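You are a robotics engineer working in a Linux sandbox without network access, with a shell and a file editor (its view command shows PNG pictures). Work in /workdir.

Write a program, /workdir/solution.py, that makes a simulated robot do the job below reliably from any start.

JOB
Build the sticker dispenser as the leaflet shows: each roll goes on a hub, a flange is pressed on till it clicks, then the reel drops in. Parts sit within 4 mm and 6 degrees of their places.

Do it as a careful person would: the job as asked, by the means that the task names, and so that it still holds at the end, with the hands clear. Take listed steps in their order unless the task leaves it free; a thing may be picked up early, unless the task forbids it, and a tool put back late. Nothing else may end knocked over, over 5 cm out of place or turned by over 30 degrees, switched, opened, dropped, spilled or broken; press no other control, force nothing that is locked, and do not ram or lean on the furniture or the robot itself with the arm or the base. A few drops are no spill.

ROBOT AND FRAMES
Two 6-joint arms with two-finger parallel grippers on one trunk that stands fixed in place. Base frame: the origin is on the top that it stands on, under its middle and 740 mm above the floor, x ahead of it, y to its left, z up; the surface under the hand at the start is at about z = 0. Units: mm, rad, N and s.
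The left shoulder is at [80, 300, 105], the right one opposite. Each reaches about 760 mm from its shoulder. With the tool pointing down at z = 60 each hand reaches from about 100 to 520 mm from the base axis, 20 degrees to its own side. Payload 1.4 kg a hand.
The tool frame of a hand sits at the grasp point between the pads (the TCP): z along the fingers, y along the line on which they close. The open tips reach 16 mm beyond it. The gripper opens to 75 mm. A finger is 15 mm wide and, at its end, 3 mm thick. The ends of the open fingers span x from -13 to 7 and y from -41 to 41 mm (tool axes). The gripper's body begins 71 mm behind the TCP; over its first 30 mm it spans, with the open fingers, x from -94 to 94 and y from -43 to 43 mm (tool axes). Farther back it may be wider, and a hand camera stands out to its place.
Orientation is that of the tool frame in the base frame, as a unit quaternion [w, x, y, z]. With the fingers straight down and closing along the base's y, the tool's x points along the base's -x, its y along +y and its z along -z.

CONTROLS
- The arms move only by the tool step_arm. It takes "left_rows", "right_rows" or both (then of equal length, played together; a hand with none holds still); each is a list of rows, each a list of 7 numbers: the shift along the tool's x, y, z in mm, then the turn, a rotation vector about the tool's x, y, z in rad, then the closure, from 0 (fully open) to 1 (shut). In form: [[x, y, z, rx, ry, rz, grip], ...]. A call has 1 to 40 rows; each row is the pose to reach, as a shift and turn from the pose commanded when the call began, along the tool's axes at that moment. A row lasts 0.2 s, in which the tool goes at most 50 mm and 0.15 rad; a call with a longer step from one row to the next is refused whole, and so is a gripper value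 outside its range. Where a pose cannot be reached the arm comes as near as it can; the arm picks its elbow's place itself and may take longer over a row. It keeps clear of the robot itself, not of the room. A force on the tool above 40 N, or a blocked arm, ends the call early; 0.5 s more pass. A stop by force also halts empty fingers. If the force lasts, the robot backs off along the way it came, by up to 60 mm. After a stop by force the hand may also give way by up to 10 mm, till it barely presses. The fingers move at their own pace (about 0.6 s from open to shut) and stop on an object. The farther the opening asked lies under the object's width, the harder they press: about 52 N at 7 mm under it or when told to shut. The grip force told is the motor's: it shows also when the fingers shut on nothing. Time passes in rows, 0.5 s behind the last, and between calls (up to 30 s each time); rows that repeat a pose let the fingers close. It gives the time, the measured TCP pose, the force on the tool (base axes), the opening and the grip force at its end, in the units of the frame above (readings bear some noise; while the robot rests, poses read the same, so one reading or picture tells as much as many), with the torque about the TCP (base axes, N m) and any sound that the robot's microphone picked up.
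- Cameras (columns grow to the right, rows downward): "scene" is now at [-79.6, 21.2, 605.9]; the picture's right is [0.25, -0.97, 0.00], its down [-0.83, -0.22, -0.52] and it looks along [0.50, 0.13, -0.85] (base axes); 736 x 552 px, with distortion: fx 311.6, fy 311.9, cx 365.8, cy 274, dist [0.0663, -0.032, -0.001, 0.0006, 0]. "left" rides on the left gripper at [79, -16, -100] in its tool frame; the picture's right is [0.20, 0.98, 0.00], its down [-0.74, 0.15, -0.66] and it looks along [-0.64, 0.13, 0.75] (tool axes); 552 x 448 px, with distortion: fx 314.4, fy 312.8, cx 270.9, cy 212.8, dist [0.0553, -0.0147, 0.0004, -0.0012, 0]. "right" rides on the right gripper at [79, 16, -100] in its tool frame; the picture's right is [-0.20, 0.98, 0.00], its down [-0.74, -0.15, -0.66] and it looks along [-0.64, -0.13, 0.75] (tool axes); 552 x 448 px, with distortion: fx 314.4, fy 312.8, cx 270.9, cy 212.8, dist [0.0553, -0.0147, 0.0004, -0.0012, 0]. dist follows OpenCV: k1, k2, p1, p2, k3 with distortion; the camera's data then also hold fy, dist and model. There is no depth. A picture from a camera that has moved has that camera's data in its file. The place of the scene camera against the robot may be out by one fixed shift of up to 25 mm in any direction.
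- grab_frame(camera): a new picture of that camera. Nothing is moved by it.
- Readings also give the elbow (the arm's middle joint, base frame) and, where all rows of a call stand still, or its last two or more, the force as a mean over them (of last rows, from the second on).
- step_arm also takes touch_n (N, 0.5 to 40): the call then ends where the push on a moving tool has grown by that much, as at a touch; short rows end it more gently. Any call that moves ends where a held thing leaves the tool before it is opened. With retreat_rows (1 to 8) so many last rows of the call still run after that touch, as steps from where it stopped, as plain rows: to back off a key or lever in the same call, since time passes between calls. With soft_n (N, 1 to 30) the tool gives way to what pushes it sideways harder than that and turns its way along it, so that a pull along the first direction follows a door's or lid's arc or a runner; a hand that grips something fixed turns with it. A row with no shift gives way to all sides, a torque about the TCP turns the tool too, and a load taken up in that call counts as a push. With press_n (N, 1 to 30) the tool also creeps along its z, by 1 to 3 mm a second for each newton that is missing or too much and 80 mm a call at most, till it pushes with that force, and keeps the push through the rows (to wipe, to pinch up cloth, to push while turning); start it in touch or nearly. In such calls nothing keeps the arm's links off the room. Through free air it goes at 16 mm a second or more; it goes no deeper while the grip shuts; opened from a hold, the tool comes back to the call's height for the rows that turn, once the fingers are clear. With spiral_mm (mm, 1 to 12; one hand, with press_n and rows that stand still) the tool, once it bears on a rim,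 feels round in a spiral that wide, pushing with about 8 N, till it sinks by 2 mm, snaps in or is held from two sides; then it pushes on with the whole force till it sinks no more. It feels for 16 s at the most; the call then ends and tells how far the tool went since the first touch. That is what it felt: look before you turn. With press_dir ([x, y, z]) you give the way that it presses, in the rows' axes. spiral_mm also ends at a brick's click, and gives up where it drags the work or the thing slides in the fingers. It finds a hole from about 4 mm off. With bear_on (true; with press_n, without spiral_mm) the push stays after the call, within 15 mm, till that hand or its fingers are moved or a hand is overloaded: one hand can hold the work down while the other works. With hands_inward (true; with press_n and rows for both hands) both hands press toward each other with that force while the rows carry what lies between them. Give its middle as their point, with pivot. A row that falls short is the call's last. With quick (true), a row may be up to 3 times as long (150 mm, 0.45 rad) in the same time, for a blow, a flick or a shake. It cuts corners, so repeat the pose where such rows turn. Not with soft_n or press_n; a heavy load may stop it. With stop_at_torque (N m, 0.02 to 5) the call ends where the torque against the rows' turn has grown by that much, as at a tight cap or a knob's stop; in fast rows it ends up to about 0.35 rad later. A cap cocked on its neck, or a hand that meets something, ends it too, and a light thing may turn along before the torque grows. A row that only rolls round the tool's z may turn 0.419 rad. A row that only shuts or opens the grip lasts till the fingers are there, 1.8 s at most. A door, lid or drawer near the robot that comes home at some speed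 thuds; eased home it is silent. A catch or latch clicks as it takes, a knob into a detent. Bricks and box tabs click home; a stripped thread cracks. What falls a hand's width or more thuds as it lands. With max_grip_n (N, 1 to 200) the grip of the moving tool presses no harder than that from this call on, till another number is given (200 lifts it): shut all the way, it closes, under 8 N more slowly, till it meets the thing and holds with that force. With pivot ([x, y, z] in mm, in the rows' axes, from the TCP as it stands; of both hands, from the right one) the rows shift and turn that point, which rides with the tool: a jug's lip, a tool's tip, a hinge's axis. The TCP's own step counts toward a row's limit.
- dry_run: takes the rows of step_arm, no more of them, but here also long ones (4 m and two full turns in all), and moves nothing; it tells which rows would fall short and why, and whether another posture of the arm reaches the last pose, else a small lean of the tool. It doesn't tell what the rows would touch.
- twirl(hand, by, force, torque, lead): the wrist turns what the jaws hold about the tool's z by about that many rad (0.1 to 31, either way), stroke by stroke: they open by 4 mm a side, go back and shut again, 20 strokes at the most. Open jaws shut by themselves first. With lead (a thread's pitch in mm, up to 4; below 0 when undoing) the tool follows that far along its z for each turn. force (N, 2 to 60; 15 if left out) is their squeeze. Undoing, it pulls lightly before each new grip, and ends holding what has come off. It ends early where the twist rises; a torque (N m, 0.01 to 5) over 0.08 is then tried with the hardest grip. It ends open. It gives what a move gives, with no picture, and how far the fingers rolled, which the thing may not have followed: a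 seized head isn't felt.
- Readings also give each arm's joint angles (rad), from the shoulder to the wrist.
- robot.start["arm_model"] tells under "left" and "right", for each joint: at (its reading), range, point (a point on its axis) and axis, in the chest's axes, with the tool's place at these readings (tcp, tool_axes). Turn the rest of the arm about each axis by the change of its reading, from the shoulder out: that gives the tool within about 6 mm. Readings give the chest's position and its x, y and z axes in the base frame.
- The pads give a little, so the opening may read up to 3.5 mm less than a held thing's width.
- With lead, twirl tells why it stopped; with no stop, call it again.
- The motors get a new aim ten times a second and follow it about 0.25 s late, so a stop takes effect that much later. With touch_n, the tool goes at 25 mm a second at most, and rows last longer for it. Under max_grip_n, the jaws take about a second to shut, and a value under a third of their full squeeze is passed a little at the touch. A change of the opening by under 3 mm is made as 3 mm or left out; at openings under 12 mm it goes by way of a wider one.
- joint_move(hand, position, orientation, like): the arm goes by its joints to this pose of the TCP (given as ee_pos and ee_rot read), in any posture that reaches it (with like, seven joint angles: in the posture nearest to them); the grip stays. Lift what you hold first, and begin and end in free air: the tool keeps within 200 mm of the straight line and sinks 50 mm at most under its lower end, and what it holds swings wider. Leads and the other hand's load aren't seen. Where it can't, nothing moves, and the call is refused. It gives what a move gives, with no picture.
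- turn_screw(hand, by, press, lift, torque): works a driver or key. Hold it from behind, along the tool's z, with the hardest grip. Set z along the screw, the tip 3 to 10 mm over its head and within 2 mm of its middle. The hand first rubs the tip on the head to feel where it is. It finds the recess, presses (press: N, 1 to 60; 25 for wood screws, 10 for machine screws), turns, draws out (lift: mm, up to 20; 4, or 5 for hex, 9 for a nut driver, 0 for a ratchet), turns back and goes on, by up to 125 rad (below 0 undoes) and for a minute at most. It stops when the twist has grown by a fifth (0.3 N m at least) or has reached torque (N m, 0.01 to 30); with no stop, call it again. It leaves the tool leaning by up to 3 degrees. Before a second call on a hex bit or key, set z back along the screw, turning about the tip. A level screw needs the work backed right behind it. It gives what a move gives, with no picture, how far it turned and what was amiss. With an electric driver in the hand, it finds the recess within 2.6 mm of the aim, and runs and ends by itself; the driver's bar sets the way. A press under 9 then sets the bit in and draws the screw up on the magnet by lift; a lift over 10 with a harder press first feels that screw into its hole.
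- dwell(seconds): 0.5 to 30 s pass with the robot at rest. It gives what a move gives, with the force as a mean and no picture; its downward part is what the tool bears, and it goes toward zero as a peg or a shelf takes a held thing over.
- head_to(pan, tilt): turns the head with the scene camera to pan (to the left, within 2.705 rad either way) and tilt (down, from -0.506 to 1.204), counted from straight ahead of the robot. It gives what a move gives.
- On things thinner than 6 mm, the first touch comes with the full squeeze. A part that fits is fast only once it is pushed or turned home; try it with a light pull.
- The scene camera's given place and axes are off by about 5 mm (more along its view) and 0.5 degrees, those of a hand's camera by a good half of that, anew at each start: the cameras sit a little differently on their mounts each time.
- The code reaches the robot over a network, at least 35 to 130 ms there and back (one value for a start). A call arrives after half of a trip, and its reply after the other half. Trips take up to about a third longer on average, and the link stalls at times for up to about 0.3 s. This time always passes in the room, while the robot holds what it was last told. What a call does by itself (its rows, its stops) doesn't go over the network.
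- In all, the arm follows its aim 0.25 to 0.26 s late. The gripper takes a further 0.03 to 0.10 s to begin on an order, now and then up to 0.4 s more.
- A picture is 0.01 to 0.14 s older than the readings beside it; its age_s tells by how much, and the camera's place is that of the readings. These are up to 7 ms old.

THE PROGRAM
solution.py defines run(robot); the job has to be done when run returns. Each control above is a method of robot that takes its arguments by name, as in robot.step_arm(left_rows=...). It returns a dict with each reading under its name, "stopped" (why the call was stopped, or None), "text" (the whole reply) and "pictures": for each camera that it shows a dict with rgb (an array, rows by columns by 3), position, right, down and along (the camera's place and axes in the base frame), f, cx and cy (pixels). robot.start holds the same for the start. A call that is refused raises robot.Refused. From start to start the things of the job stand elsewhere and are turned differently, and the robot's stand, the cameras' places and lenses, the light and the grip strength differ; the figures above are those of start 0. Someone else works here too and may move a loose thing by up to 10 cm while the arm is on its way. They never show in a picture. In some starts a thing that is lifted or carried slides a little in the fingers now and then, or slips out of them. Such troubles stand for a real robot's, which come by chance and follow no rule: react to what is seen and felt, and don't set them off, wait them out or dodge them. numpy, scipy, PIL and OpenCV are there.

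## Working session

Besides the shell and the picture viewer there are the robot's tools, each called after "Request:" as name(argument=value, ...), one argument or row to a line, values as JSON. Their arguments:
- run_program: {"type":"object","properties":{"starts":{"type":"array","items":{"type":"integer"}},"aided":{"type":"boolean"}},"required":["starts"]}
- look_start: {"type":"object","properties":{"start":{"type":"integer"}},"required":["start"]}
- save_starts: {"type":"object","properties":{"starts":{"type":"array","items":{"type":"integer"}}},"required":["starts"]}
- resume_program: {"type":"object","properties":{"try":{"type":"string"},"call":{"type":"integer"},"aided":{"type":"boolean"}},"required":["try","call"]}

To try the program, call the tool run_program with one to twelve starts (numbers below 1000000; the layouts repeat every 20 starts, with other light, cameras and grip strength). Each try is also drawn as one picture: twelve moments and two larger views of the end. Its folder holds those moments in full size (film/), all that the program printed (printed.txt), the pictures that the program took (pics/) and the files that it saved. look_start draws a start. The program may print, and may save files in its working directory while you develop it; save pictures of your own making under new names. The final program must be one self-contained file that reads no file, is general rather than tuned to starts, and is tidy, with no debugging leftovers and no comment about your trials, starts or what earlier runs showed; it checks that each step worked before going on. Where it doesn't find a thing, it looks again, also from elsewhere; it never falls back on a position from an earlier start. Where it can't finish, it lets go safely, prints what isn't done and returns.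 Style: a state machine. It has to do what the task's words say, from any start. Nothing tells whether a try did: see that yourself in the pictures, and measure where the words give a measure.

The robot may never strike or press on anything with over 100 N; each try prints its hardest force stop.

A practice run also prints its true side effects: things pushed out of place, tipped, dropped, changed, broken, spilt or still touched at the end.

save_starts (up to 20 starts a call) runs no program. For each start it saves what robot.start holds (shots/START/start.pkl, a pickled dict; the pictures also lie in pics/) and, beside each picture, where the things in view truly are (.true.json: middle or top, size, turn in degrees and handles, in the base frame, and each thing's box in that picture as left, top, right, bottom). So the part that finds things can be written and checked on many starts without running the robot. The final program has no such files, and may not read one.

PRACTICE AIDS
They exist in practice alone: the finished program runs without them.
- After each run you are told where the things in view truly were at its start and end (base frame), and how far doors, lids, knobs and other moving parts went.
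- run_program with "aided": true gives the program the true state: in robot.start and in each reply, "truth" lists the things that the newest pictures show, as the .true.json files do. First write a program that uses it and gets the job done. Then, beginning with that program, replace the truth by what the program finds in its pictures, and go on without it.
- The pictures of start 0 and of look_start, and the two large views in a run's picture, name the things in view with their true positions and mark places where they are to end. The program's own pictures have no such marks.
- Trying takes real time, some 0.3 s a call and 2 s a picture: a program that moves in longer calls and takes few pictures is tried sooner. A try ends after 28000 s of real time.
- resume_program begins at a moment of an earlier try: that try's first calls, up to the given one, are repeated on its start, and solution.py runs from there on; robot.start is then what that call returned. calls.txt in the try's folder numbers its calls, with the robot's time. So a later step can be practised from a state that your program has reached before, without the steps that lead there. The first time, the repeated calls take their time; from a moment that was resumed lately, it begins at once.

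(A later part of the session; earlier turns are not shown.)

Request:
run_program(
  starts=[3,9,18],
  aided=true,
)

```text
start 3: the program ran to its end; ended at 325 s after 161 calls; force stops 0; side effects: reel flange is still touched; picture: runs/011_start3/film.png
truly, at the start (base frame, mm): dispenser base middle [390.0, 221.0, 52.0], turned -70.0 degrees; side cheek middle [440.0, 430.0, 49.0], turned 180.0 degrees; reel hub middle [335.0, 415.0, 55.0], turned 90.0 degrees; yellow sticker roll middle [396.0, -105.0, 30.0], turned 165.0 degrees; side cheek middle [440.0, 30.0, 49.0], turned 180.0 degrees; reel hub middle [335.0, 45.0, 55.0], turned 90.0 degrees; red sticker roll middle [453.0, 557.0, 30.0], turned -63.0 degrees; peel bar middle [254.0, 230.0, 23.0], turned -90.0 degrees; reel flange middle [57.0, 481.0, 6.0], turned -171.0 degrees; reel flange middle [133.0, 16.0, 6.0], turned -41.0 degrees; yellow t-shirt middle [329.0, -328.0, 32.0], its own corners (two of the hem, then the upper outer ends) [[325.0, -249.0, 1.0], [333.0, -321.0, 1.0], [231.0, -377.0, 1.0], [406.0, -273.0, 1.0]], the middle of its top edge [307.0, -412.0, 5.0], 20% lying open; duster middle [282.0, 795.0, 20.0], its own corners [[341.0, 818.0, 1.0], [401.0, 763.0, 24.0], [206.0, 748.0, 1.0], [282.0, 895.0, 1.0]], 23% lying open; green work board middle [355.0, 230.0, 12.0], turned -90.0 degrees
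truly, at the end (base frame, mm): dispenser base middle [390.0, 221.0, 52.0], turned -70.0 degrees; side cheek middle [419.0, 139.0, 55.0], turned -70.0 degrees; reel hub middle [118.0, 543.0, 209.0], turned 169.0 degrees; yellow sticker roll middle [118.0, 542.0, 208.0], turned -16.0 degrees; side cheek middle [360.0, 303.0, 55.0], turned -70.0 degrees; reel hub middle [335.0, 45.0, 55.0], turned 90.0 degrees; red sticker roll middle [453.0, 557.0, 30.0], turned -63.0 degrees; peel bar middle [254.0, 230.0, 23.0], turned -90.0 degrees; reel flange middle [123.0, 567.0, 221.0], turned 180.0 degrees; reel flange middle [133.0, 16.0, 6.0], turned -41.0 degrees; duster middle [282.0, 795.0, 20.0], its own corners [[341.0, 818.0, 1.0], [401.0, 763.0, 24.0], [206.0, 748.0, 1.0], [282.0, 895.0, 1.0]], 23% lying open; yellow t-shirt middle [329.0, -328.0, 32.0], its own corners (two of the hem, then the upper outer ends) [[325.0, -249.0, 1.0], [333.0, -321.0, 1.0], [231.0, -377.0, 1.0], [406.0, -273.0, 1.0]], the middle of its top edge [307.0, -412.0, 5.0], 20% lying open
Trouble with the flange on the yellow roll: the left arm was stopped: stopped in row 4 (left hand): the arm was blocked; the commanded pose is now the measured one
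Trouble with the flange on the yellow roll: there is no place to put the flange down
Trouble with the flange on the yellow roll: there is no place to put the flange down
calls 161 t 324.8 real 455/499

start 9: the program ran to its end; ended at 432 s after 184 calls; force stops 0; side effects: reel flange is still touched; picture: runs/011_start9/film.png
truly, at the start (base frame, mm): dispenser base middle [375.0, 130.0, 52.0], turned -90.0 degrees; side cheek middle [440.0, 330.0, 49.0], turned 180.0 degrees; reel hub middle [341.0, 284.0, 53.0], turned -87.0 degrees; yellow sticker roll middle [421.0, -202.0, 30.0], turned -60.0 degrees; side cheek middle [440.0, -70.0, 49.0], turned 180.0 degrees; reel hub middle [335.0, -55.0, 55.0], turned 90.0 degrees; red sticker roll middle [375.0, 488.0, 26.0], turned 69.0 degrees; peel bar middle [254.0, 130.0, 23.0], turned -90.0 degrees; reel flange middle [222.0, -239.0, 6.0], turned 68.0 degrees; yellow t-shirt middle [329.0, -428.0, 32.0], its own corners (two of the hem, then the upper outer ends) [[325.0, -349.0, 1.0], [333.0, -421.0, 1.0], [231.0, -477.0, 1.0], [406.0, -373.0, 1.0]], the middle of its top edge [307.0, -512.0, 5.0], 20% lying open; green work board middle [355.0, 130.0, 12.0], turned -90.0 degrees; sticker dispenser leaflet middle [615.0, 112.0, 133.0], turned -91.0 degrees; duster middle [282.0, 695.0, 20.0], its own corners [[341.0, 718.0, 1.0], [401.0, 663.0, 24.0], [206.0, 648.0, 1.0], [282.0, 795.0, 1.0]], 23% lying open
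truly, at the end (base frame, mm): dispenser base middle [375.0, 130.0, 52.0], turned -90.0 degrees; side cheek middle [375.0, 217.0, 55.0], turned -90.0 degrees; reel hub middle [341.0, 284.0, 53.0], turned -87.0 degrees; yellow sticker roll middle [122.0, 547.0, 199.0], turned 79.0 degrees; side cheek middle [375.0, 43.0, 55.0], turned -90.0 degrees; reel hub middle [123.0, 547.0, 200.0], turned -178.0 degrees; red sticker roll middle [369.0, 499.0, 21.0], turned 73.0 degrees; peel bar middle [254.0, 130.0, 23.0], turned -90.0 degrees; reel flange middle [127.0, 573.0, 211.0], turned -21.0 degrees; reel flange middle [222.0, -239.0, 6.0], turned 68.0 degrees; yellow t-shirt middle [329.0, -428.0, 32.0], its own corners (two of the hem, then the upper outer ends) [[325.0, -349.0, 1.0], [333.0, -421.0, 1.0], [231.0, -477.0, 1.0], [406.0, -373.0, 1.0]], the middle of its top edge [307.0, -512.0, 5.0], 20% lying open
Trouble with the flange on the yellow roll: the left arm was stopped: stopped in row 39 (left hand): the arm was blocked; the commanded pose is now the measured one
Trouble with the flange on the yellow roll: there is no place to put the flange down
Trouble with the flange on the yellow roll: there is no place to put the flange down
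calls 184 t 432.3 real 668/718

start 18: the program ran to its end; ended at 946 s after 476 calls; force stops 0; side effects: sticker roll is still touched; picture: runs/011_start18/film.png
truly, at the start (base frame, mm): dispenser base middle [398.0, 5.0, 52.0], turned -87.0 degrees; side cheek middle [440.0, 230.0, 49.0], turned 180.0 degrees; reel hub middle [385.0, 233.0, 53.0], turned -177.0 degrees; yellow sticker roll middle [468.0, -267.0, 30.0], turned -17.0 degrees; side cheek middle [440.0, -170.0, 49.0], turned 180.0 degrees; reel hub middle [376.0, -184.0, 53.0], turned 53.0 degrees; red sticker roll middle [462.0, 417.0, 21.0], turned 94.0 degrees; peel bar middle [254.0, 30.0, 23.0], turned -90.0 degrees; reel flange middle [234.0, 252.0, 15.0], turned 14.0 degrees; reel flange middle [194.0, -225.0, 11.0], turned 47.0 degrees; yellow t-shirt middle [329.0, -528.0, 32.0], its own corners (two of the hem, then the upper outer ends) [[325.0, -449.0, 1.0], [333.0, -521.0, 1.0], [231.0, -577.0, 1.0], [406.0, -473.0, 1.0]], the middle of its top edge [307.0, -612.0, 5.0], 20% lying open; green work board middle [355.0, 30.0, 12.0], turned -90.0 degrees; duster middle [282.0, 595.0, 20.0], its own corners [[341.0, 618.0, 1.0], [401.0, 563.0, 24.0], [206.0, 548.0, 1.0], [282.0, 695.0, 1.0]], 23% lying open; sticker dispenser leaflet middle [628.0, 19.0, 133.0], turned -89.0 degrees
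truly, at the end (base frame, mm): dispenser base middle [398.0, 5.0, 52.0], turned -87.0 degrees; side cheek middle [394.0, 92.0, 55.0], turned -87.0 degrees; reel hub middle [335.0, 215.0, 55.0], turned -177.0 degrees; yellow sticker roll middle [111.0, -582.0, 226.0], turned -147.0 degrees; side cheek middle [403.0, -82.0, 55.0], turned -87.0 degrees; reel hub middle [376.0, -184.0, 53.0], turned 53.0 degrees; red sticker roll middle [462.0, 417.0, 21.0], turned 94.0 degrees; peel bar middle [254.0, 30.0, 23.0], turned -90.0 degrees; reel flange middle [234.0, 252.0, 15.0], turned 14.0 degrees; reel flange middle [194.0, -225.0, 11.0], turned 47.0 degrees; duster middle [282.0, 595.0, 20.0], its own corners [[341.0, 618.0, 1.0], [401.0, 563.0, 24.0], [206.0, 548.0, 1.0], [282.0, 695.0, 1.0]], 23% lying open; yellow t-shirt middle [329.0, -528.0, 32.0], its own corners (two of the hem, then the upper outer ends) [[325.0, -449.0, 1.0], [333.0, -521.0, 1.0], [231.0, -577.0, 1.0], [406.0, -473.0, 1.0]], the middle of its top edge [307.0, -612.0, 5.0], 20% lying open
calls 476 t 946.3 real 944/1085
```

```bash
cd /workdir && ls runs && grep -n -A22 "== press" runs/011_start3/notes.txt | cut -c1-230 | head -50; grep -n -A14 "== press" runs/011_start9/notes.txt | cut -c1-230 | head -30
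```

```text
002_start1
003_start0
004_start6
005_start11
005_start17
005_start19
006_start19
007_start11
008_start3
009_start3
010_start6
011_start18
011_start3
011_start9
125:[106 179s] == press (153/188)
126-[107 180s] press 8 None 0.26 [-3.7 -1.6  3.9] [ 0.6 -0.3  0.6] [ 0.1 -0.3 -0.1]
127-[108 181s] press 14 None -0.47 [ 1.6  1.1 12.6] [ 0.9 -0.8  0.7] [-0.  -0.2 -0.1]
128-[109 182s] press 19 None -1.05 [-1.8 -0.5 15.7] [0.6 0.2 0.6] [-0.  -0.3  0.2]
129-[110 183s] press 24 None -1.8 [ 0.  -0.4 20.2] [0.9 0.4 0.8] [-0.  -0.3  0. ]
130-[111 184s] REPLY step_arm None heard: snap
131-[111 184s] press 29 None -2.8 [-1.7 -1.2 23.2] [ 1.9 -1.1  1. ] [-0.  -0.4 -0.3]
132-[112 186s] press 34 None -7.27 [-0.4  0.2 28.1] [3.3 0.4 4.5] [ 0.  -0.8  0.2]
133-[113 187s] press 38 None -9.07 [ 1.7  0.6 32.6] [3.1 1.4 1.8] [ 0.2 -0.9  0.1]
134-[114 190s] == release (173/208)
135-[117 193s]   look 42 l [-0.1  0.4  0.3] [-0.  -0.1  0.2] rhf hub[ 0.5 -0.5  0. ]
136-[117 193s] left flange True (0.7, 0.2)
137-[117 193s] == decide (175/211)
138-[118 193s]   overview 43
139-[118 193s] == plan (176/212)
140-[118 193s] PLAN the flange on the yellow roll | flange [352.2 428.1  83. ] left lean -6 cost 7.28 to [352.8 427.8  76.9] hub
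141-[118 193s] == take (176/213)
142-[118 193s] travel left 1
143-[120 196s]   look 44 l [-0.6  0.5  0.7] [ 0.1 -0.2  0.2] brhf
144-[120 196s] take miss 36.0 [0.8 1.1 0.7] [-0.3 -0.1  0.3]
145-[121 199s] at grasp [-0.2  0.5 -0. ]
146-[122 200s] gap 17.4 20 60.2
147-[124 202s]   look 45 l [ 0.4 -0.8  0.2] [-0.1 -0.2 -0.1] fbr flange[ 0.8 -0.1  0.2]
121:[106 182s] == press (155/193)
122-[107 184s] press 8 None 1.81 [ 1.5 -2.5  7.3] [0.6 0.6 1.2] [ 0.  -0.6  0.1]
123-[108 186s] press 14 None 0.41 [ 2.9 -3.8 13.8] [1.5 0.2 1.4] [ 0.2 -0.4  0.1]
124-[109 187s] press 19 None -0.65 [ 0.8 -2.6 17.3] [0.9 0.2 1.1] [-0.1 -0.5  0.1]
125-[110 189s] press 24 None -1.93 [-3.8  2.1 19.1] [ 1.7 -0.4  1.3] [ 0.1 -0.4  0.1]
126-[111 190s] REPLY step_arm None heard: snap
127-[111 190s] press 29 None -7.45 [-2.7  3.1 22. ] [ 5.  -0.8  5.5] [-0.9 -0.9  0.3]
128-[112 192s] press 34 None -10.2 [-1.5 -0.3 30.2] [ 4.  -1.2  2.8] [-0.3 -0.7 -0.1]
129-[113 194s] REPLY step_arm stopped in row 4 (left hand): the arm was blocked; the commanded pose is now the measured one stops so far: 1 / stopped in row 4 (left hand): the arm was blocked; the commanded pose is now the measure
130-[113 194s] press 38 stopped in row 4 (left hand): the arm was blocked; the commanded pose is now the measured one 1.21 [ 0.6 -1.1  5.3] [  2.    2.1 -11.4] [ 1.5  0.5 -0. ]
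131-[114 195s] REPLY step_arm None stops so far: 1
132-[114 195s] == release (177/216)
133-[115 197s] REPLY step_arm None stops so far: 1
134-[116 199s] REPLY step_arm None stops so far: 1
135-[117 199s]   look 39 l [ 0.4  1.  -2.3] [ 0.7 -0.1  0. ] bhf hub[ 0.4 -0.7 -0. ] flange[-1.  -0.4  0.9]
```

```bash
cd /workdir && grep -v "look\|travel\|overview\|align\|take miss" runs/011_start18/notes.txt | cut -c1-170 | head -90
```

```text
[0 0s] == survey base? cheek? cheek? bar? yellow? red? hub? hub? flange? flange? (0/0)
[16 43s] == decide (24/40)
[17 43s] == plan (25/42)
[17 43s] PLAN cheek 1 | cheek [459.5 223.9  48.5] left lean -24 cost 5.61 to [413.1  85.7  14.9] base
[17 43s] == take (25/42)
[23 60s] at grasp [-0.1  0.4  0.9]
[24 61s] gap 9.5 10 58.2
[26 63s] == bring (38/57)
[28 70s] bring [-0.  -0.1 -0.1] [-0.  -0.2 -0.2]
[30 72s] == insert (48/68)
[36 78s] entered 0 6.94 of 14.0 [ 2.7 -2.1  0.8]
[37 80s] seated -0.43 [ 0.8 -0.5  1.5]
[37 80s] == release (58/78)
[40 84s] left cheek True (0.4, 0.9)
[40 84s] == decide (61/81)
[41 84s] == plan (61/83)
[41 84s] PLAN cheek 2 | cheek [ 458.6 -176.5   48.5] right lean -42 cost 7.84 to [420.9 -88.4  15.1] base
[41 84s] == take (61/83)
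[45 98s] at grasp [-0.1  0.7  1.1]
[46 99s] gap 20.5 21 58.4
[48 101s] == bring (73/96)
[50 107s] == bring (78/102)
[53 114s] == set_aside (85/110)
[53 114s] == bring (85/110)
[55 118s] bring [-0.4  0.1  0.1] [-0.1 -0.1 -0. ]
[57 120s] == insert (90/116)
[63 125s] entered 0 0.51 of 0.0 [ 0.1 -0.2  2.1]
[63 125s] == release (95/122)
[66 128s] left cheek True (0.9, 0.8)
[66 128s] == decide (99/126)
[67 128s] == plan (100/127)
[70 138s] == decide (105/133)
[71 138s] == plan (106/134)
[71 138s] PLAN cheek 2 | cheek [ 322.7 -261.3   48.9] left lean -48 cost 4.93 to [421.1 -88.3  15. ] base
[71 138s] == take (106/134)
[79 151s] at grasp [-1.4  0.   1. ]
[80 152s] gap 9.5 10 58.1
[82 154s] == bring (117/146)
[84 161s] bring [ 0.5  0.4 -0.1] [ 0.1  0.  -0.2]
[86 164s] == insert (127/158)
[96 173s] entered 0 6.74 of 14.0 [-0.3  0.4  0.2]
[97 175s] seated 0.11 [ 0.1 -1.3  2.5]
[97 175s] == release (143/174)
[100 178s] left cheek True (0.8, 0.7)
[100 178s] == decide (146/178)
[101 178s] workplaces [42.3 27.9 22.7 42.8]
[101 178s] == plan (147/183)
[101 178s] PLAN the hub for the yellow roll | hub [404.3 226.8  52.9] left lean -12 cost 3.85 to [354.4 209.   11. ] board
[101 178s] == take (147/183)
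[109 193s] at grasp [ 0.7 -0.9  0.6]
[110 194s] gap 23.1 24 57.9
[112 196s] == bring (157/195)
[114 198s] bring [-0.  0. -0.] [-0.  0. -0.]
[116 201s] == insert (162/200)
[120 205s] entered 0 1.88 of 10 [-0.6  0.8 -0.9]
[121 206s] seated 0.09 [-0.9 -0.8  3.3]
[121 206s] == release (167/206)
[124 209s] left hub True (0.9, 0.2)
[124 209s] == decide (170/209)
[125 209s] == plan (171/210)
[125 209s] PLAN the yellow roll | yellow [ 487.8 -274.2   29.7] right lean -48 cost 5.45 to [353.7 209.   33.5] hub
[125 209s] == take (171/210)
[134 226s] at grasp [ 0.1 -1.6 -0.3]
[135 228s] gap 53.0 54 21.8
[137 230s] == bring (183/224)
[139 237s] == bring (189/230)
[144 247s] == bring (198/241)
[149 257s] == bring (208/252)
[154 267s] == bring (217/263)
[159 277s] == bring (227/275)
[164 288s] == bring (239/288)
[169 298s] == bring (250/301)
[174 309s] == bring (262/315)
[179 319s] == bring (275/329)
[184 329s] == bring (285/341)
[189 339s] == bring (295/352)
[194 349s] == bring (305/363)
[199 360s] == bring (316/376)
[204 369s] == bring (326/387)
[209 380s] == bring (336/399)
[214 391s] == bring (347/411)
[219 401s] == bring (358/423)
[224 412s] == bring (369/436)
[229 423s] == bring (381/450)
[234 434s] == bring (393/463)
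[239 443s] == bring (404/476)
[244 453s] == bring (415/488)
[249 464s] == bring (428/502)
[254 474s] == bring (440/516)
[259 485s] == bring (453/531)
```

```bash
cd /workdir && ls && wc -l src/* && cat src/00_head.py src/10_geometry.py src/20_parts.py
```

```text
dev
pics
runs
shots
solution.py
src
start0
truth.txt
    12 src/00_head.py
   249 src/10_geometry.py
    63 src/20_parts.py
    58 src/25_gripper.py
   328 src/30_vision.py
    55 src/35_kinematics.py
   237 src/40_room.py
   190 src/45_arm.py
   252 src/50_planner.py
    85 src/55_seats.py
   124 src/60_eyes.py
   199 src/70_hands.py
    90 src/75_plans.py
   225 src/80_job.py
  2167 total
"""Builds the sticker dispenser."""
from collections import Counter
from copy import copy
from functools import cached_property, lru_cache
from itertools import combinations, product

import cv2
import numpy as np
from scipy.linalg import block_diag
from scipy.spatial import ConvexHull
from scipy.spatial.transform import Rotation

# ---------------------------------------------------------------- poses

EX, EY, EZ = np.eye(3)
DEG = np.pi / 180


def turn(vector):
    return cv2.Rodrigues(np.asarray(vector, float))[0]


def turn_vector(R):
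    return Rotation.from_matrix(R).as_rotvec()


def unit(v):
    v = np.asarray(v, float)
    return v / np.maximum(np.linalg.norm(v, axis=-1, keepdims=True), 1e-12)


def pose(p=(0, 0, 0), R=np.eye(3)):
    T = np.eye(4)
    T[:3, :3], T[:3, 3] = R, p
    return T


def yawed(p, yaw):
    return pose(p, turn(EZ * yaw))


def yaw_of(T):
    return np.arctan2(T[1, 0], T[0, 0])


def inverse(T):
    return pose(-T[:3, :3].T @ T[:3, 3], T[:3, :3].T)


def carry(T, points):
    return np.asarray(points, float) @ T[:3, :3].T + T[:3, 3]


def shifted(T, shift):
    return pose(T[:3, 3] + shift, T[:3, :3])


def nudged(T, twist, pivot):
    """T after a shift and a turn (six numbers, outer axes) about a pivot."""
    R = turn(twist[3:])
    return pose(R @ (T[:3, 3] - pivot) + pivot + twist[:3], R @ T[:3, :3])


def twist_to(A, B, pivot):
    """The twist for which nudged(A, twist, pivot) is B."""
    D = B @ inverse(A)
    return np.r_[carry(D, pivot) - pivot, turn_vector(D[:3, :3])]


def swing(a, b):
    """The shortest rotation from direction a to direction b."""
    axis = np.cross(a, b)
    if np.linalg.norm(axis) < 1e-9:
        axis = np.cross(a, EX if abs(a[0]) < 0.9 else EY)
    return turn(unit(axis) * angle(a, b))


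def angle(a, b):
    return np.arccos(np.clip(unit(a) @ unit(b), -1, 1))


def spread(mm, degrees, axes=np.eye(3)):
    """Covariance of a twist from its standard deviations along and about the given axes."""
    sd = np.r_[np.broadcast_to(mm, 3), np.broadcast_to(degrees, 3) * DEG]
    A = np.kron(np.eye(2), axes)
    return A @ np.diag(sd ** 2) @ A.T


# ---------------------------------------------------------------- solids

GREEN, WOOD, BLUE, BLACK, WHITE, YELLOW, RED, STEEL, ANY = range(9)


class Shape:
    """A union of convex hulls and of drums about z, with the sharp edges that a camera sees."""

    def __init__(self):
        self.hulls, self.drums, self.lines, self.rings = [], [], [], []

    def hull(self, corners, colour, outline=False):
        corners = np.asarray(corners, float)
        hull = ConvexHull(corners)
        planes = np.unique(hull.equations.round(5), axis=0)
        self.hulls.append((planes, colour, corners))
        if outline:
            on = np.abs(corners @ planes[:, :3].T + planes[:, 3]) < 0.01
            for i, j in combinations(range(len(corners)), 2):
                normals = planes[on[i] & on[j], :3]
                if len(normals) > 1 and (normals @ normals.T).min() < 0.95:
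                    self.lines.append((corners[i], corners[j]))
        return self

    def box(self, xs, ys, zs, colour, outline=True):
        return self.hull(list(product(xs, ys, zs)), colour, outline)

    def plate(self, profile, half, colour):
        """A wall across x whose top follows a profile of (y, z); it stands on the profile's ends."""
        floor = profile[0][1]
        for (y0, z0), (y1, z1) in zip(profile, profile[1:]):
            if y1 - y0 > 0.01:
                side = [(y0, floor), (y0, z0), (y1, z1), (y1, floor)]
                self.hull([(x, y, z) for x in (-half, half) for y, z in side], colour)
        for a, b in zip(profile, profile[1:] + profile[:1]):
            self.lines += [((x, *a), (x, *b)) for x in (-half, half)] + [((-half, *a), (half, *a))]
        return self

    def drum(self, radius, z0, z1, colour, ends=None, rims=True):
        self.drums.append((radius, z0, z1, colour, colour if ends is None else ends))
        if rims:
            self.ring(radius, z0).ring(radius, z1)
        return self

    def ring(self, radius, z, x=0.0, y=0.0):
        self.rings.append((x, y, z, radius))
        return self

    def done(self, step=2.0):
        points, tangents = [], []
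        for a, b in np.array(self.lines, float):
            length = np.linalg.norm(b - a)
            count = max(1, int((length - 1.5) / step))
            points.append(a + np.outer((np.arange(count) + 1) / (count + 1), b - a))
            tangents.append(np.tile((b - a) / length, (count, 1)))
        for x, y, z, r in self.rings:
            a = np.linspace(0, 2 * np.pi, max(16, int(2 * np.pi * r / step)), endpoint=False)
            points.append(np.c_[x + r * np.cos(a), y + r * np.sin(a), z + 0 * a])
            tangents.append(np.c_[-np.sin(a), np.cos(a), 0 * a])
        self.points, self.tangents = np.vstack(points or [[EX]]), np.vstack(tangents or [[EY]])
        self.step = step
        faces = max([len(h[0]) for h in self.hulls], default=0)
        self.planes = np.array([np.pad(h[0], ((0, faces - len(h[0])), (0, 0)), 'edge') for h in self.hulls])
        self.colours = np.array([h[1] for h in self.hulls], int)
        corners = [h[2] for h in self.hulls] + [[(-d[0], -d[0], d[1]), (d[0], d[0], d[2])] for d in self.drums]
        self.lo, self.hi = np.vstack(corners).min(0), np.vstack(corners).max(0)
        self.middle, self.radius = (self.lo + self.hi) / 2, np.linalg.norm(self.hi - self.lo) / 2
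        return self

    def edges(self, eye):
        """Points and tangents on the sharp edges and on the drums' outlines as seen from eye."""
        points, tangents = [self.points], [self.tangents]
        away, bearing = np.hypot(*eye[:2]), np.arctan2(eye[1], eye[0])
        for r, z0, z1, *_ in self.drums:
            if away > r + 1 and z1 - z0 > 4:
                z = np.arange(z0 + 1.5, z1 - 1.4, self.step * 0.75)
                for a in bearing + np.array([-1, 1]) * np.arccos(r / away):
                    points.append(np.c_[r * np.cos(a) + 0 * z, r * np.sin(a) + 0 * z, z])
                    tangents.append(np.tile(EZ, (len(z), 1)))
        return np.vstack(points), np.vstack(tangents)

    def cast(self, eye, rays, shrink=0.0):
        """How far each unit ray from eye goes till it meets the shape, and the colour met."""
        far, colour = np.full(len(rays), np.inf), np.full(len(rays), ANY)
        to = self.middle - eye
        near = np.flatnonzero(to @ to - (rays @ to) ** 2 < self.radius ** 2)
        rays = rays[near]

        def take(t, shade):
            better = t < far[near]
            far[near[better]], colour[near[better]] = t[better], shade[better]

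        if len(near) and self.hulls:
            slope = np.tensordot(rays, self.planes[..., :3], (1, 2)) + 1e-12
            t = -(self.planes[..., :3] @ eye + self.planes[..., 3] + shrink) / slope
            enter, leave = np.where(slope < 0, t, -np.inf).max(2), np.where(slope > 0, t, np.inf).min(2)
            enter[(enter > leave) | (enter < 0)] = np.inf
            take(enter.min(1), self.colours[enter.argmin(1)])
        a, b = (rays[:, :2] ** 2).sum(1) + 1e-12, rays[:, :2] @ eye[:2]
        for r, z0, z1, side, ends in self.drums if len(near) else ():
            square = b * b - a * (eye[:2] @ eye[:2] - (r - shrink) ** 2)
            root = np.sqrt(np.maximum(square, 0))
            caps = np.sort((np.array([[z0 + shrink], [z1 - shrink]]) - eye[2]) / (rays[:, 2] + 1e-12), axis=0)
            enter, leave = np.maximum((-b - root) / a, caps[0]), np.minimum((-b + root) / a, caps[1])
            hit = (square > 0) & (enter < leave) & (enter > 0)
            take(np.where(hit, enter, np.inf), np.where(enter == caps[0], ends, side))
        return far, colour

    def distance(self, points):
        """A lower bound of each point's distance from the shape, negative inside."""
        d = np.full(len(points), np.inf)
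        if self.hulls:
            d = (np.tensordot(points, self.planes[..., :3], (1, 2)) + self.planes[..., 3]).max(2).min(1)
        out = np.hypot(points[:, 0], points[:, 1])
        for r, z0, z1, *_ in self.drums:
            a, b = out - r, np.maximum(z0 - points[:, 2], points[:, 2] - z1)
            d = np.minimum(d, np.where((a > 0) & (b > 0), np.hypot(a, b), np.maximum(a, b)))
        return d

    def lowest(self, up):
        """The least height of the shape along a unit direction."""
        level = np.hypot(up[0], up[1])
        return min([(h[2] @ up).min() for h in self.hulls]
                   + [min(z0 * up[2], z1 * up[2]) - r * level for r, z0, z1, *_ in self.drums])


class Body:
    """A shape at a pose in the room, or in the tool frame of the hand that holds it.

    cov is the covariance of its pose. Its riders are seated on it and move with it.
    """

    def __init__(self, kind, T, cov=None, shape=None):
        self.kind, self.shape, self.T, self.cov = kind, shape or SHAPES[kind], T, cov
        self.held, self.level, self.inspected, self.riders = False, False, False, []

    @property
    def centre(self):
        return carry(self.T, self.shape.middle)

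    @property
    def axis(self):
        return self.T[:3, 2]

    @property
    def group(self):
        return [self] + [body for rider in self.riders for body in rider.group]

    def move(self, T):
        change, self.T = T @ inverse(self.T), T
        for body in self.group[1:]:
            body.T = change @ body.T

    def leeway(self, mm, degrees):
        """The covariance of a small move; a part that stands level stays so."""
        if self.held:
            return spread((mm, 0.1 * mm, mm), (0.15 * degrees, degrees, 0.15 * degrees))
        return spread((mm, mm, 0.05 * mm), (0.05 * degrees, 0.05 * degrees, degrees)) if self.level else spread(mm, degrees)

    def twin(self, T=None):
        """A copy, riders and all, for trying out another pose."""
        twin = Body(self.kind, self.T, self.cov, self.shape)
        twin.held, twin.level, twin.riders = self.held, self.level, [rider.twin() for rider in self.riders]
        if T is not None:
            twin.move(T)
        return twin

    def lowest(self):
        return min(body.T[2, 3] + body.shape.lowest(body.T[2, :3]) for body in self.group)


def members(bodies):
    return [member for body in bodies for member in body.group]
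# ---------------------------------------------------------------- the parts

BOARD_TOP, BOARD_HALF = 9.0, np.array([140.0, 340.0])
BLOCKS, BLOCK_TOP = [(-20, -185), (-20, 185)], 12.0
STANDS = [(85, -200), (85, 200)]
BAR_REST = (-100.5, 0, 14)
PROFILE = [(-45, 0), (-45, 46), (-39.5, 46), (-36.6, 41), (-36.6, 27.5), (-23.4, 27.5), (-23.4, 41), (-13.2, 55),
           (-4, 79), (8.5, 79), (12.4, 71), (12.4, 53.6), (23.6, 53.6), (23.6, 71), (27.5, 79), (39, 79),
           (45, 73), (45, 0)]
SLOT, SLOT_FLOOR, PLATE = 87.0, 6.0, 20.0
ROLL_SEAT, FLANGE_SEAT, HUB_LENGTH = 22.0, 66.0, 88.0


def board_shape():
    shape = Shape().box((-140, 140), (-340, 340), (-BOARD_TOP, -0.5), GREEN)
    for (x, y), (u, v) in zip(BLOCKS, STANDS):
        shape.box((x - 20, x + 20), (y - 20, y + 20), (0, BLOCK_TOP), WOOD).ring(5.5, BLOCK_TOP, x, y)
        for a, b in product((-1, 1), (-25, 25)):
            shape.box((u + a * 5.8, u + a * 14.6), (v + b - 6, v + b + 6), (0, 13.2), WOOD)
    for a, y in product((-1, 1), (-70, 70)):
        shape.box((-100.1 + a * 7.2, -100.1 + a * 15.8), (y - 4.9, y + 4.9), (0, 13.8), WOOD)
    return shape.done()


def base_shape():
    """Along x from slot to slot, with the reels' notches towards +y."""
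    shape = Shape().plate([(y, z + SLOT_FLOOR if z else PLATE) for y, z in PROFILE], 11.9, BLUE)
    shape.lines += Shape().box((-110, 110), (-60, 60), (2, PLATE), BLUE).lines
    for s in (-1, 1):
        rim = [(s * (SLOT + a * 6.55), b * 45.5, PLATE) for a, b in ((-1, -1), (1, -1), (1, 1), (-1, 1))]
        shape.lines += zip(rim, rim[1:] + rim[:1])
        shape.box((s * (SLOT + 6.5), s * 110), (-60, 60), (0, PLATE), BLUE, False)
        shape.box((-110, 110), (s * 45.5, s * 60), (0, PLATE), BLUE, False)
    shape.box((6.5 - SLOT, SLOT - 6.5), (-60, 60), (0, PLATE), BLUE, False)
    return shape.box((-110, 110), (-60, 60), (0, SLOT_FLOOR), BLUE, False).done()


def hub_shape():
    shape = Shape().drum(4.8, 0, 10, BLACK).drum(9.9, 10, 19, BLACK).drum(28.9, 19, ROLL_SEAT, BLACK)
    shape.drum(11.85, ROLL_SEAT, 63, BLACK).drum(9.5, 63, FLANGE_SEAT, BLACK, rims=False).ring(9.5, FLANGE_SEAT)
    return shape.drum(4.8, FLANGE_SEAT, HUB_LENGTH - 0.3, BLACK, rims=False).ring(4.2, HUB_LENGTH).done()


def leaflet_shape():
    """A sheet that leans back from its foot, which runs along y."""
    corners = [(x + t, y, z) for x, z in ((0, 4), (150, 261)) for y in (-210, 210) for t in (0, 3)]
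    shape = Shape().hull(corners, WHITE)
    rim = [corners[k] for k in (0, 2, 6, 4)]
    shape.lines += zip(rim, rim[1:] + rim[:1])
    return shape.done(4.0)


def roll_shape(colour):
    return Shape().drum(27, 0, 42, colour, WHITE).ring(13, 0).ring(13, 42).done()


SHAPES = {
    'board': board_shape(), 'base': base_shape(), 'cheek': Shape().plate(PROFILE, 4.85, WHITE).done(),
    'hub': hub_shape(), 'yellow': roll_shape(YELLOW), 'red': roll_shape(RED),
    'flange': Shape().drum(29, 0, 3, WHITE).drum(10, 3, 12, WHITE).ring(5.4, 0).ring(5.4, 12).done(),
    'bar': Shape().drum(5.5, -95, 95, STEEL, rims=False).drum(8, -100, -95, STEEL).drum(8, 95, 100, STEEL).done(),
    'leaflet': leaflet_shape(),
}
```

```bash
cd /workdir && cat src/70_hands.py src/80_job.py
```

```text
# ---------------------------------------------------------------- taking and leaving parts

GENTLE, FIRM = 25, 200
PADS = 7 * EZ


class Hands:
    """The moves by which an arm takes a part and leaves it elsewhere."""

    def __init__(self, room, eyes, arms):
        self.room, self.eyes, self.arms = room, eyes, arms

    def obstacles(self, *without):
        return [body for body in members(self.room.bodies) if body not in members(without)]

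    def source(self, part, T=None):
        """The station at which a part is taken; it is lifted till it is free of what is around it."""
        twin, others = part.twin(T), self.obstacles(part)
        points = surface([twin])
        free = (rise for rise in (24, 32, 44, 60, 76) if distance(others, points + EZ * rise, 10).min() > 7)
        return Station(self.room, part, twin.T, next(free, 32), others, taking=True)

    def target(self, part, seat):
        """The station at which a part is left on a seat."""
        T, rise = shifted(seat.T, EZ * seat.fall), seat.depth + 12 - seat.fall
        way = np.vstack([surface([part.twin(T)]) + EZ * up for up in np.linspace(0, rise, 4)])
        blocked = distance(self.obstacles(part, seat.holder, self.room.board), way, 3).min() < 1
        return Station(self.room, part, T, rise, self.obstacles(part), taking=False, blocked=blocked)

    def moved(self, arm, stopped):
        """Raises Trouble if the last move lost the load or was stopped."""
        if arm.load and arm.gap < arm.width - 4:
            raise Trouble('the %s has slipped out of the fingers' % arm.load.kind)
        if stopped:
            raise Trouble('the %s arm was stopped: %s' % (arm.name, stopped))

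    def travel(self, arm, q):
        """Moves an arm through free air, with the other one out of the way."""
        for other in self.arms:
            if other is not arm and q is not PARKED:
                self.park(other)
        corners = route(self.room, arm, arm.q, q, self.obstacles() + self.room.posts)
        if corners is None:
            raise Trouble('there is no free way for the %s arm' % arm.name)
        note('travel', arm.name, len(corners))  #D
        self.moved(arm, corners and arm.drive(corners, 28 if arm.load else 40))
        if not arm.anchored:
            arm.anchor()

    def park(self, arm):
        if abs(arm.q - PARKED).max() > 0.1:
            self.travel(arm, PARKED)

    def get_clear(self, arm):
        """Opens an empty hand that is among the parts and draws it back."""
        if arm.T[2, 3] < 130:
            arm.set_gap(min(max(arm.gap + 9, (1 - arm.closure) * OPEN), OPEN), max_grip_n=FIRM)
            arm.glide(arm.T @ pose((0, 0, -25)), 6)

    def inspect(self, point, arms):
        """Looks at a point from above with the hand that sees it best. Returns the parts seen."""
        obstacles = self.obstacles() + self.room.posts
        views = [(*viewpoint(self.room, arm, point, obstacles), arm) for arm in arms]
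        q, _, arm = min(views, key=lambda entry: entry[1])
        if q is None:
            return []
        arm.closure = arm.closure if arm.load else 0.0
        self.travel(arm, q)
        return self.eyes.look(arm)

    # -------- taking

    def approach(self, leg, part):
        """Brings the open fingers round a part. Returns False if it is not as the leg was planned for."""
        arm, planned = leg.arm, part.T
        relative = inverse(planned) @ leg.take.T
        arm.closure = 1 - leg.take.opening / OPEN
        self.travel(arm, arm.joints(leg.take.hover))
        for back in (Stance.BACK, 22, 22):
            seen = part in self.eyes.look(arm)
            change = twist_to(planned, part.T, part.centre)
            if not seen or np.linalg.norm(change[:3]) > 5 or np.linalg.norm(change[3:]) > 8 * DEG:
                part.inspected = seen
                return False
            goal = part.T @ relative
            miss = arm.miss(goal @ pose((0, 0, -back)), EZ * TIP)
            note('take miss', back, miss[:3], miss[3:] / DEG)  #D
            if np.linalg.norm(miss[:3] @ goal[:3, :2]) < 2.5:
                break
            self.moved(arm, arm.glide(goal @ pose((0, 0, -22))))
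        self.moved(arm, arm.glide(goal, 7))
        arm.settle(goal, PADS, within=1.3, tries=3)
        note('at grasp', arm.miss(goal, PADS)[:3])  #D
        arm.grasp = leg.grasp.as_held(inverse(relative))
        return True

    def grip(self, arm, part):
        """Shuts the fingers and hands the part over from the room's model to the arm."""
        arm.set_gap(0, max_grip_n=GENTLE if arm.grasp.width == 54 else FIRM)
        note('gap', arm.gap, arm.grasp.width, arm.reply[arm.name + '_grip_force'])  #D
        if not -5 < arm.gap - arm.grasp.width < 3:
            part.inspected = False
            raise Trouble('the %s was not gripped' % part.kind)
        slide = twist_to(arm.grasp.T, inverse(arm.T) @ part.T, PADS) * [1, 0, 1, 0, 1, 0]
        part.move(nudged(arm.grasp.T, slide, PADS))
        for body in part.group:
            body.held, body.level, body.cov = True, False, spread(0.6, 0.7)
        part.cov = spread((1.2, 0.4, 1.2), (0.8, 3, 0.8))
        self.room.placed.remove(part)
        arm.load, arm.width = part, arm.gap

    def lift(self, arm, rise):
        self.moved(arm, arm.glide(shifted(arm.T, EZ * rise), 6))
        return self.eyes.look(arm)

    # -------- leaving

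    def goal(self, arm, seat, up):
        """The tool's pose at which the load is so far above its seat."""
        T = seat.nearest(arm.load, arm.T @ arm.load.T)
        return shifted(T, seat.holder.axis * up) @ inverse(arm.load.T)

    def height(self, arm, seat):
        """How far the load's tip is above its seat."""
        return -arm.miss(self.goal(arm, seat, 0), carry(arm.load.T, seat.tip))[:3] @ seat.holder.axis

    def stance(self, arm, seat):
        """The stance in which the load, as it is held now, is left on a seat."""
        return self.target(arm.load, seat).stance(arm, arm.grasp.as_held(arm.load.T))

    def bring(self, arm, seat, stance):
        """Carries the load to above its seat. Returns False if things there are not as planned for."""
        over = arm.joints(shifted(stance.T, EZ * (seat.depth + 12 - seat.fall)))
        higher = over - SHOULDER * 0.08
        self.travel(arm, higher if abs(arm.q - over).max() > 0.15 else over)
        seen = self.eyes.look(arm)
        if seat.holder is not self.room.board and seat.holder not in seen:
            seat.holder.inspected = False
            return False
        T = seat.nearest(arm.load, stance.T @ arm.load.T)
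        change = twist_to(stance.T, shifted(T, EZ * seat.fall) @ inverse(arm.load.T), stance.T[:3, 3])
        note('bring', change[:3], change[3:] / DEG)  #D
        if np.linalg.norm(change[:3]) > 6 or np.linalg.norm(change[3:]) > 8 * DEG:
            return False
        self.moved(arm, arm.glide(shifted(T, EZ * (seat.depth + 7)) @ inverse(arm.load.T), 10))
        self.eyes.look(arm)
        return True

    def align(self, arm, seat):
        """Holds the load just above the mouth of its seat, correcting by pictures till it is in line."""
        for _ in range(4):
            tip, goal = carry(arm.load.T, seat.tip), self.goal(arm, seat, seat.depth + 3)
            arm.settle(goal, tip, within=seat.play + 0.6, tries=3)
            before = arm.miss(goal, tip)  #D
            self.moved(arm, None)
            self.eyes.look(arm)
            miss = arm.miss(self.goal(arm, seat, seat.depth + 3), tip)
            note('align', before[:3], '->', miss[:3], miss[3:] / DEG)  #D
            if np.linalg.norm(miss * [1, 1, 0.3, 20, 20, 20]) < seat.play + 0.8:
                break

    def insert(self, arm, seat):
        """Lowers the load into its seat; where it catches on the mouth, lifts it and tries again."""
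        for attempt in range(6):
            self.align(arm, seat)
            inside = max(seat.depth - 6, seat.fall)
            self.moved(arm, arm.glide(self.goal(arm, seat, inside), 1.5))
            self.eyes.look(arm)
            note('entered', attempt, self.height(arm, seat), 'of', seat.depth, arm.force)  #D
            if self.height(arm, seat) < inside + 3:
                break
            self.moved(arm, arm.glide(self.goal(arm, seat, seat.depth + 4), 5))
        else:
            raise Trouble('the %s does not go in' % arm.load.kind)
        if inside > seat.fall:
            self.moved(arm, arm.glide(self.goal(arm, seat, seat.fall - 0.5), 4))
            note('seated', self.height(arm, seat), arm.force)  #D

    def press(self, arm, seat):
        """Pushes the load home, harder and harder. Returns whether it clicked."""
        point, clicked = carry(arm.load.T, seat.tip), False
        for force in (8, 14, 19, 24, 29, 34, 38):
            goal = self.goal(arm, seat, self.height(arm, seat))
            arm.lean_against(goal, 0.5)
            stopped = arm.push(goal, point, -force * seat.holder.axis)
            miss = arm.miss(goal, point)  #D
            note('press', force, stopped, self.height(arm, seat), arm.force, miss[:3], miss[3:] / DEG)  #D
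            clicked = 'click' in arm.reply['text']
            if clicked or stopped:
                break
        arm.sag = np.zeros(6)
        arm.glide(self.goal(arm, seat, 0), 5)
        return clicked

    def let_go(self, arm):
        """Opens the fingers and draws them back. The load goes back into the room's model."""
        self.room.placed.append(arm.forget_load())
        arm.set_gap(min(arm.grasp.width + 9, OPEN), max_grip_n=FIRM)
        self.moved(arm, arm.glide(arm.T @ pose((0, 0, -Stance.BACK)), 7))
# ---------------------------------------------------------------- the job

class Job:
    """The state machine. Each state does one thing and returns the name of the next.

    survey -> decide -> plan -> take -> bring -> insert (-> press) -> release -> decide ... -> check -> finish.
    decide picks the leaflet's first step that is not done. Trouble in any state leads to recover.
    """

    def __init__(self, robot):
        self.robot, self.room = robot, Room()
        self.arms = [Arm(robot, name) for name in SIDE]
        self.eyes = Eyes(robot, self.room, self.arms)
        self.hands = Hands(self.room, self.eyes, self.arms)
        self.planner = Planner(self.room, self.hands, self.arms)
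        self.state, self.step, self.effort = 'survey', 'the base', Counter()
        self.parts, self.seats, self.current, self.workplace, self.clicked = [], [], None, (None, None), []

    def run(self):
        while self.state != 'done':
            checkpoint(self)  #D
            self.effort[self.step] += 1
            if self.effort[self.step] > 70 and self.state != 'finish':
                self.state = 'finish'
            try:
                self.state = getattr(self, self.state)()
            except (Trouble, self.robot.Refused) as trouble:
                print('Trouble with %s: %s' % (self.step, trouble))
                note('TROUBLE', trouble)  #D
                self.effort[self.step] += 3
                self.state = 'done' if self.state == 'finish' else 'recover'

    @property
    def base(self):
        return next(iter(self.room.parts('base')), None)

    def fitted(self, kind):
        return [body for body in members(self.room.parts('base')) if body.kind == kind]

    # -------- looking

    def survey(self):
        """Raises and parks the arms, finds the parts and lets each hand learn its errors."""
        self.eyes.overview(self.robot.start['pictures']['scene'])
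        for arm in self.arms:
            arm.drive([arm.q - SHOULDER * 0.33], 20)
        for arm in self.arms:
            self.hands.park(arm)
        self.eyes.overview()
        for arm, block in zip(self.arms, block_seats(self.room.board)[::-1]):
            for point in (block.T[:3, 3], self.base.T[:3, 3] if self.base else self.room.board.centre):
                self.hands.inspect(point, [arm])
        return 'search' if self.room.missing else 'decide'

    def search(self):
        """Looks for missing parts: with the head turned both ways, then with the hands all round."""
        pan, tilt = self.robot.start['head pan, tilt']
        for arm in self.arms:
            self.hands.park(arm)
        for aside in (0.55, -0.55, 0):
            if self.room.missing or not aside:
                self.robot.head_to(pan=pan + aside, tilt=tilt)
                self.eyes.overview()
        spots = [(body.centre, self.arms) for body in self.room.missing if body.cov is not None]
        spots += [(foot_of(arm.side) * [1, 1, 0] + turn(EZ * arm.side * heading * DEG) @ (reach, 0, 20), [arm])
                  for reach, headings in ((210, (80, 35)), (380, (60, 25, -10, -45)), (210, (-15, -70)))
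                  for arm in self.arms for heading in headings]
        for point, arms in spots:
            if self.room.missing:
                self.hands.inspect(point, arms)
        return 'decide'

    # -------- deciding

    def adopt(self):
        """Counts the parts that a hand's camera has seen on their seats as fitted."""
        for part in list(self.room.placed):
            for seat in seats_for(self.room, part):
                if part.inspected and seat.holds(part) and (part.kind != 'flange' or part in self.clicked):
                    self.room.placed.remove(part)
                    seat.holder.riders.append(part)
                    break

    def decide(self):
        """Sets the parts and the seats of the first step that is not done."""
        self.adopt()
        self.eyes.overview()
        base, room = self.base, self.room
        if not base:
            return self.aim_at('the base', [], [])
        if len(self.fitted('cheek')) < 2:
            free = [seat for seat in cheek_seats(base) if not any(seat.holds(cheek, 15, 30) for cheek in base.riders)]
            return self.aim_at('cheek %d' % (3 - len(free)), room.parts('cheek'), free)
        for colour in ('yellow', 'red'):
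            if not self.fitted(colour):
                return self.decide_reel(colour)
        if not self.fitted('bar'):
            return self.aim_at('the bar', room.parts('bar'), [bar_seat(base), bar_seat(base).let_go_higher(8)])
        self.step = 'the last check'
        return 'check'

    def decide_reel(self, colour):
        room, blocks = self.room, block_seats(self.room.board)
        hub = next((hub for hub in room.parts('hub') if hub.riders and hub.riders[0].kind == colour), None)
        if hub and len(hub.riders) == 2:
            return self.aim_at('the %s reel' % colour, [hub], [reel_seat(self.base, colour)])
        if not hub:
            if self.workplace[0] not in room.placed or self.workplace[0].riders:
                self.workplace = self.planner.workplace(self.base, colour)
            hub, blocks = self.workplace[0], [self.workplace[1]]
        if not hub or not any(block.holds(hub) for block in blocks):
            return self.aim_at('the hub for the %s roll' % colour, [hub] * bool(hub), blocks)
        if not hub.riders:
            return self.aim_at('the %s roll' % colour, room.parts(colour), [roll_seat(hub)])
        return self.aim_at('the flange on the %s roll' % colour, room.parts('flange'), [flange_seat(hub)])

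    def aim_at(self, step, parts, seats):
        self.step, self.parts, self.seats = step, parts, seats
        if not parts:
            self.effort[step] += 30
        return 'plan' if parts else 'search'

    def plan(self):
        """Finds the next leg. Its part and its seat are looked at closely before it is begun."""
        self.current = self.planner.next_leg(self.parts, self.seats)
        involved = [self.current.part] if self.current else self.parts
        involved += [seat.holder for seat in self.seats if seat.holder is not self.room.board]
        unsure = [body for body in involved if not body.inspected]
        if unsure:
            self.hands.inspect(unsure[0].centre, self.arms if not self.current or unsure[0] is not self.current.part
                               else [self.current.arm])
            return 'decide'
        if not self.current:
            self.workplace = (None, None)
            for body in self.room.placed:
                body.inspected = False
            self.effort[self.step] += 10
            raise Trouble('no way is found')
        p = self.current  #D
        note('PLAN', self.step, '|', p.part.kind, p.part.centre, p.arm.name, 'lean', p.leg.grasp.lean, 'cost', p.cost, 'to', p.seat.T[:3, 3], p.seat.holder.kind)  #D
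        return 'take'

    # -------- doing

    def take(self):
        plan = self.current
        rise = self.hands.source(plan.part).rise
        if not self.hands.approach(plan.leg, plan.part):
            return 'decide'
        self.hands.grip(plan.arm, plan.part)
        self.hands.lift(plan.arm, rise)
        return 'bring'

    def bring(self):
        """Carries the load to its seat or, if that cannot be done as things are now, to a rest."""
        plan, holder = self.current, self.current.seat.holder
        if holder is not self.room.board and not holder.inspected:
            self.eyes.overview()
            if holder in self.room.placed:
                self.hands.inspect(holder.centre, [plan.arm])
        ready = holder is self.room.board or holder.inspected and holder in self.room.placed
        stance = self.hands.stance(plan.arm, plan.seat)
        if not ready or stance.T is None:
            return 'set_aside'
        return 'insert' if self.hands.bring(plan.arm, plan.seat, stance) else 'bring'

    def set_aside(self):
        plan = self.current
        stances = [(self.hands.stance(plan.arm, rest).cost, rest) for rest in rests(self.room, plan.part)]
        cost, rest = min(stances, key=lambda entry: entry[0], default=(np.inf, None))
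        if cost == np.inf:
            self.effort[self.step] += 20
            raise Trouble('there is no place to put the %s down' % plan.part.kind)
        plan.seat = rest
        return 'bring'

    def insert(self):
        plan = self.current
        self.hands.insert(plan.arm, plan.seat)
        return 'press' if plan.part.kind == 'flange' and plan.seat.holder.kind == 'hub' else 'release'

    def press(self):
        if self.hands.press(self.current.arm, self.current.seat):
            self.clicked.append(self.current.part)
        return 'release'

    def release(self):
        """Lets go and looks whether the part is on its seat."""
        plan, holder = self.current, self.current.seat.holder
        self.hands.let_go(plan.arm)
        plan.part.move(plan.seat.nearest(plan.part, plan.part.T))
        if holder is not self.room.board:
            holder.cov = holder.cov + holder.leeway(0.7, 0.4)
        plan.part.inspected = plan.part in self.eyes.look(plan.arm)
        note('left', plan.part.kind, plan.part.inspected, plan.seat.offset(plan.part))  #D
        return 'decide'

    def recover(self):
        """Gets the hand clear after trouble, forgets a load that has gone, and looks afresh."""
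        for arm in self.arms:
            arm.read(self.robot.dwell(seconds=0.5))
            if arm.load and arm.gap < arm.width - 4:
                self.room.missing.append(arm.forget_load())
            if arm.load:
                arm.glide(shifted(arm.T, EZ * 20), 5)
                return 'set_aside'
        if self.current:
            self.current.arm.mishaps[self.current.leg.grasp] += 1
        for arm in self.arms:
            self.hands.get_clear(arm)
            self.hands.park(arm)
        self.eyes.overview()
        return 'search' if self.room.missing else 'decide'

    def check(self):
        return 'finish'

    def finish(self):
        for arm in self.arms:
            self.hands.park(arm)
        return 'done'


def run(robot):
    Job(robot).run()
```

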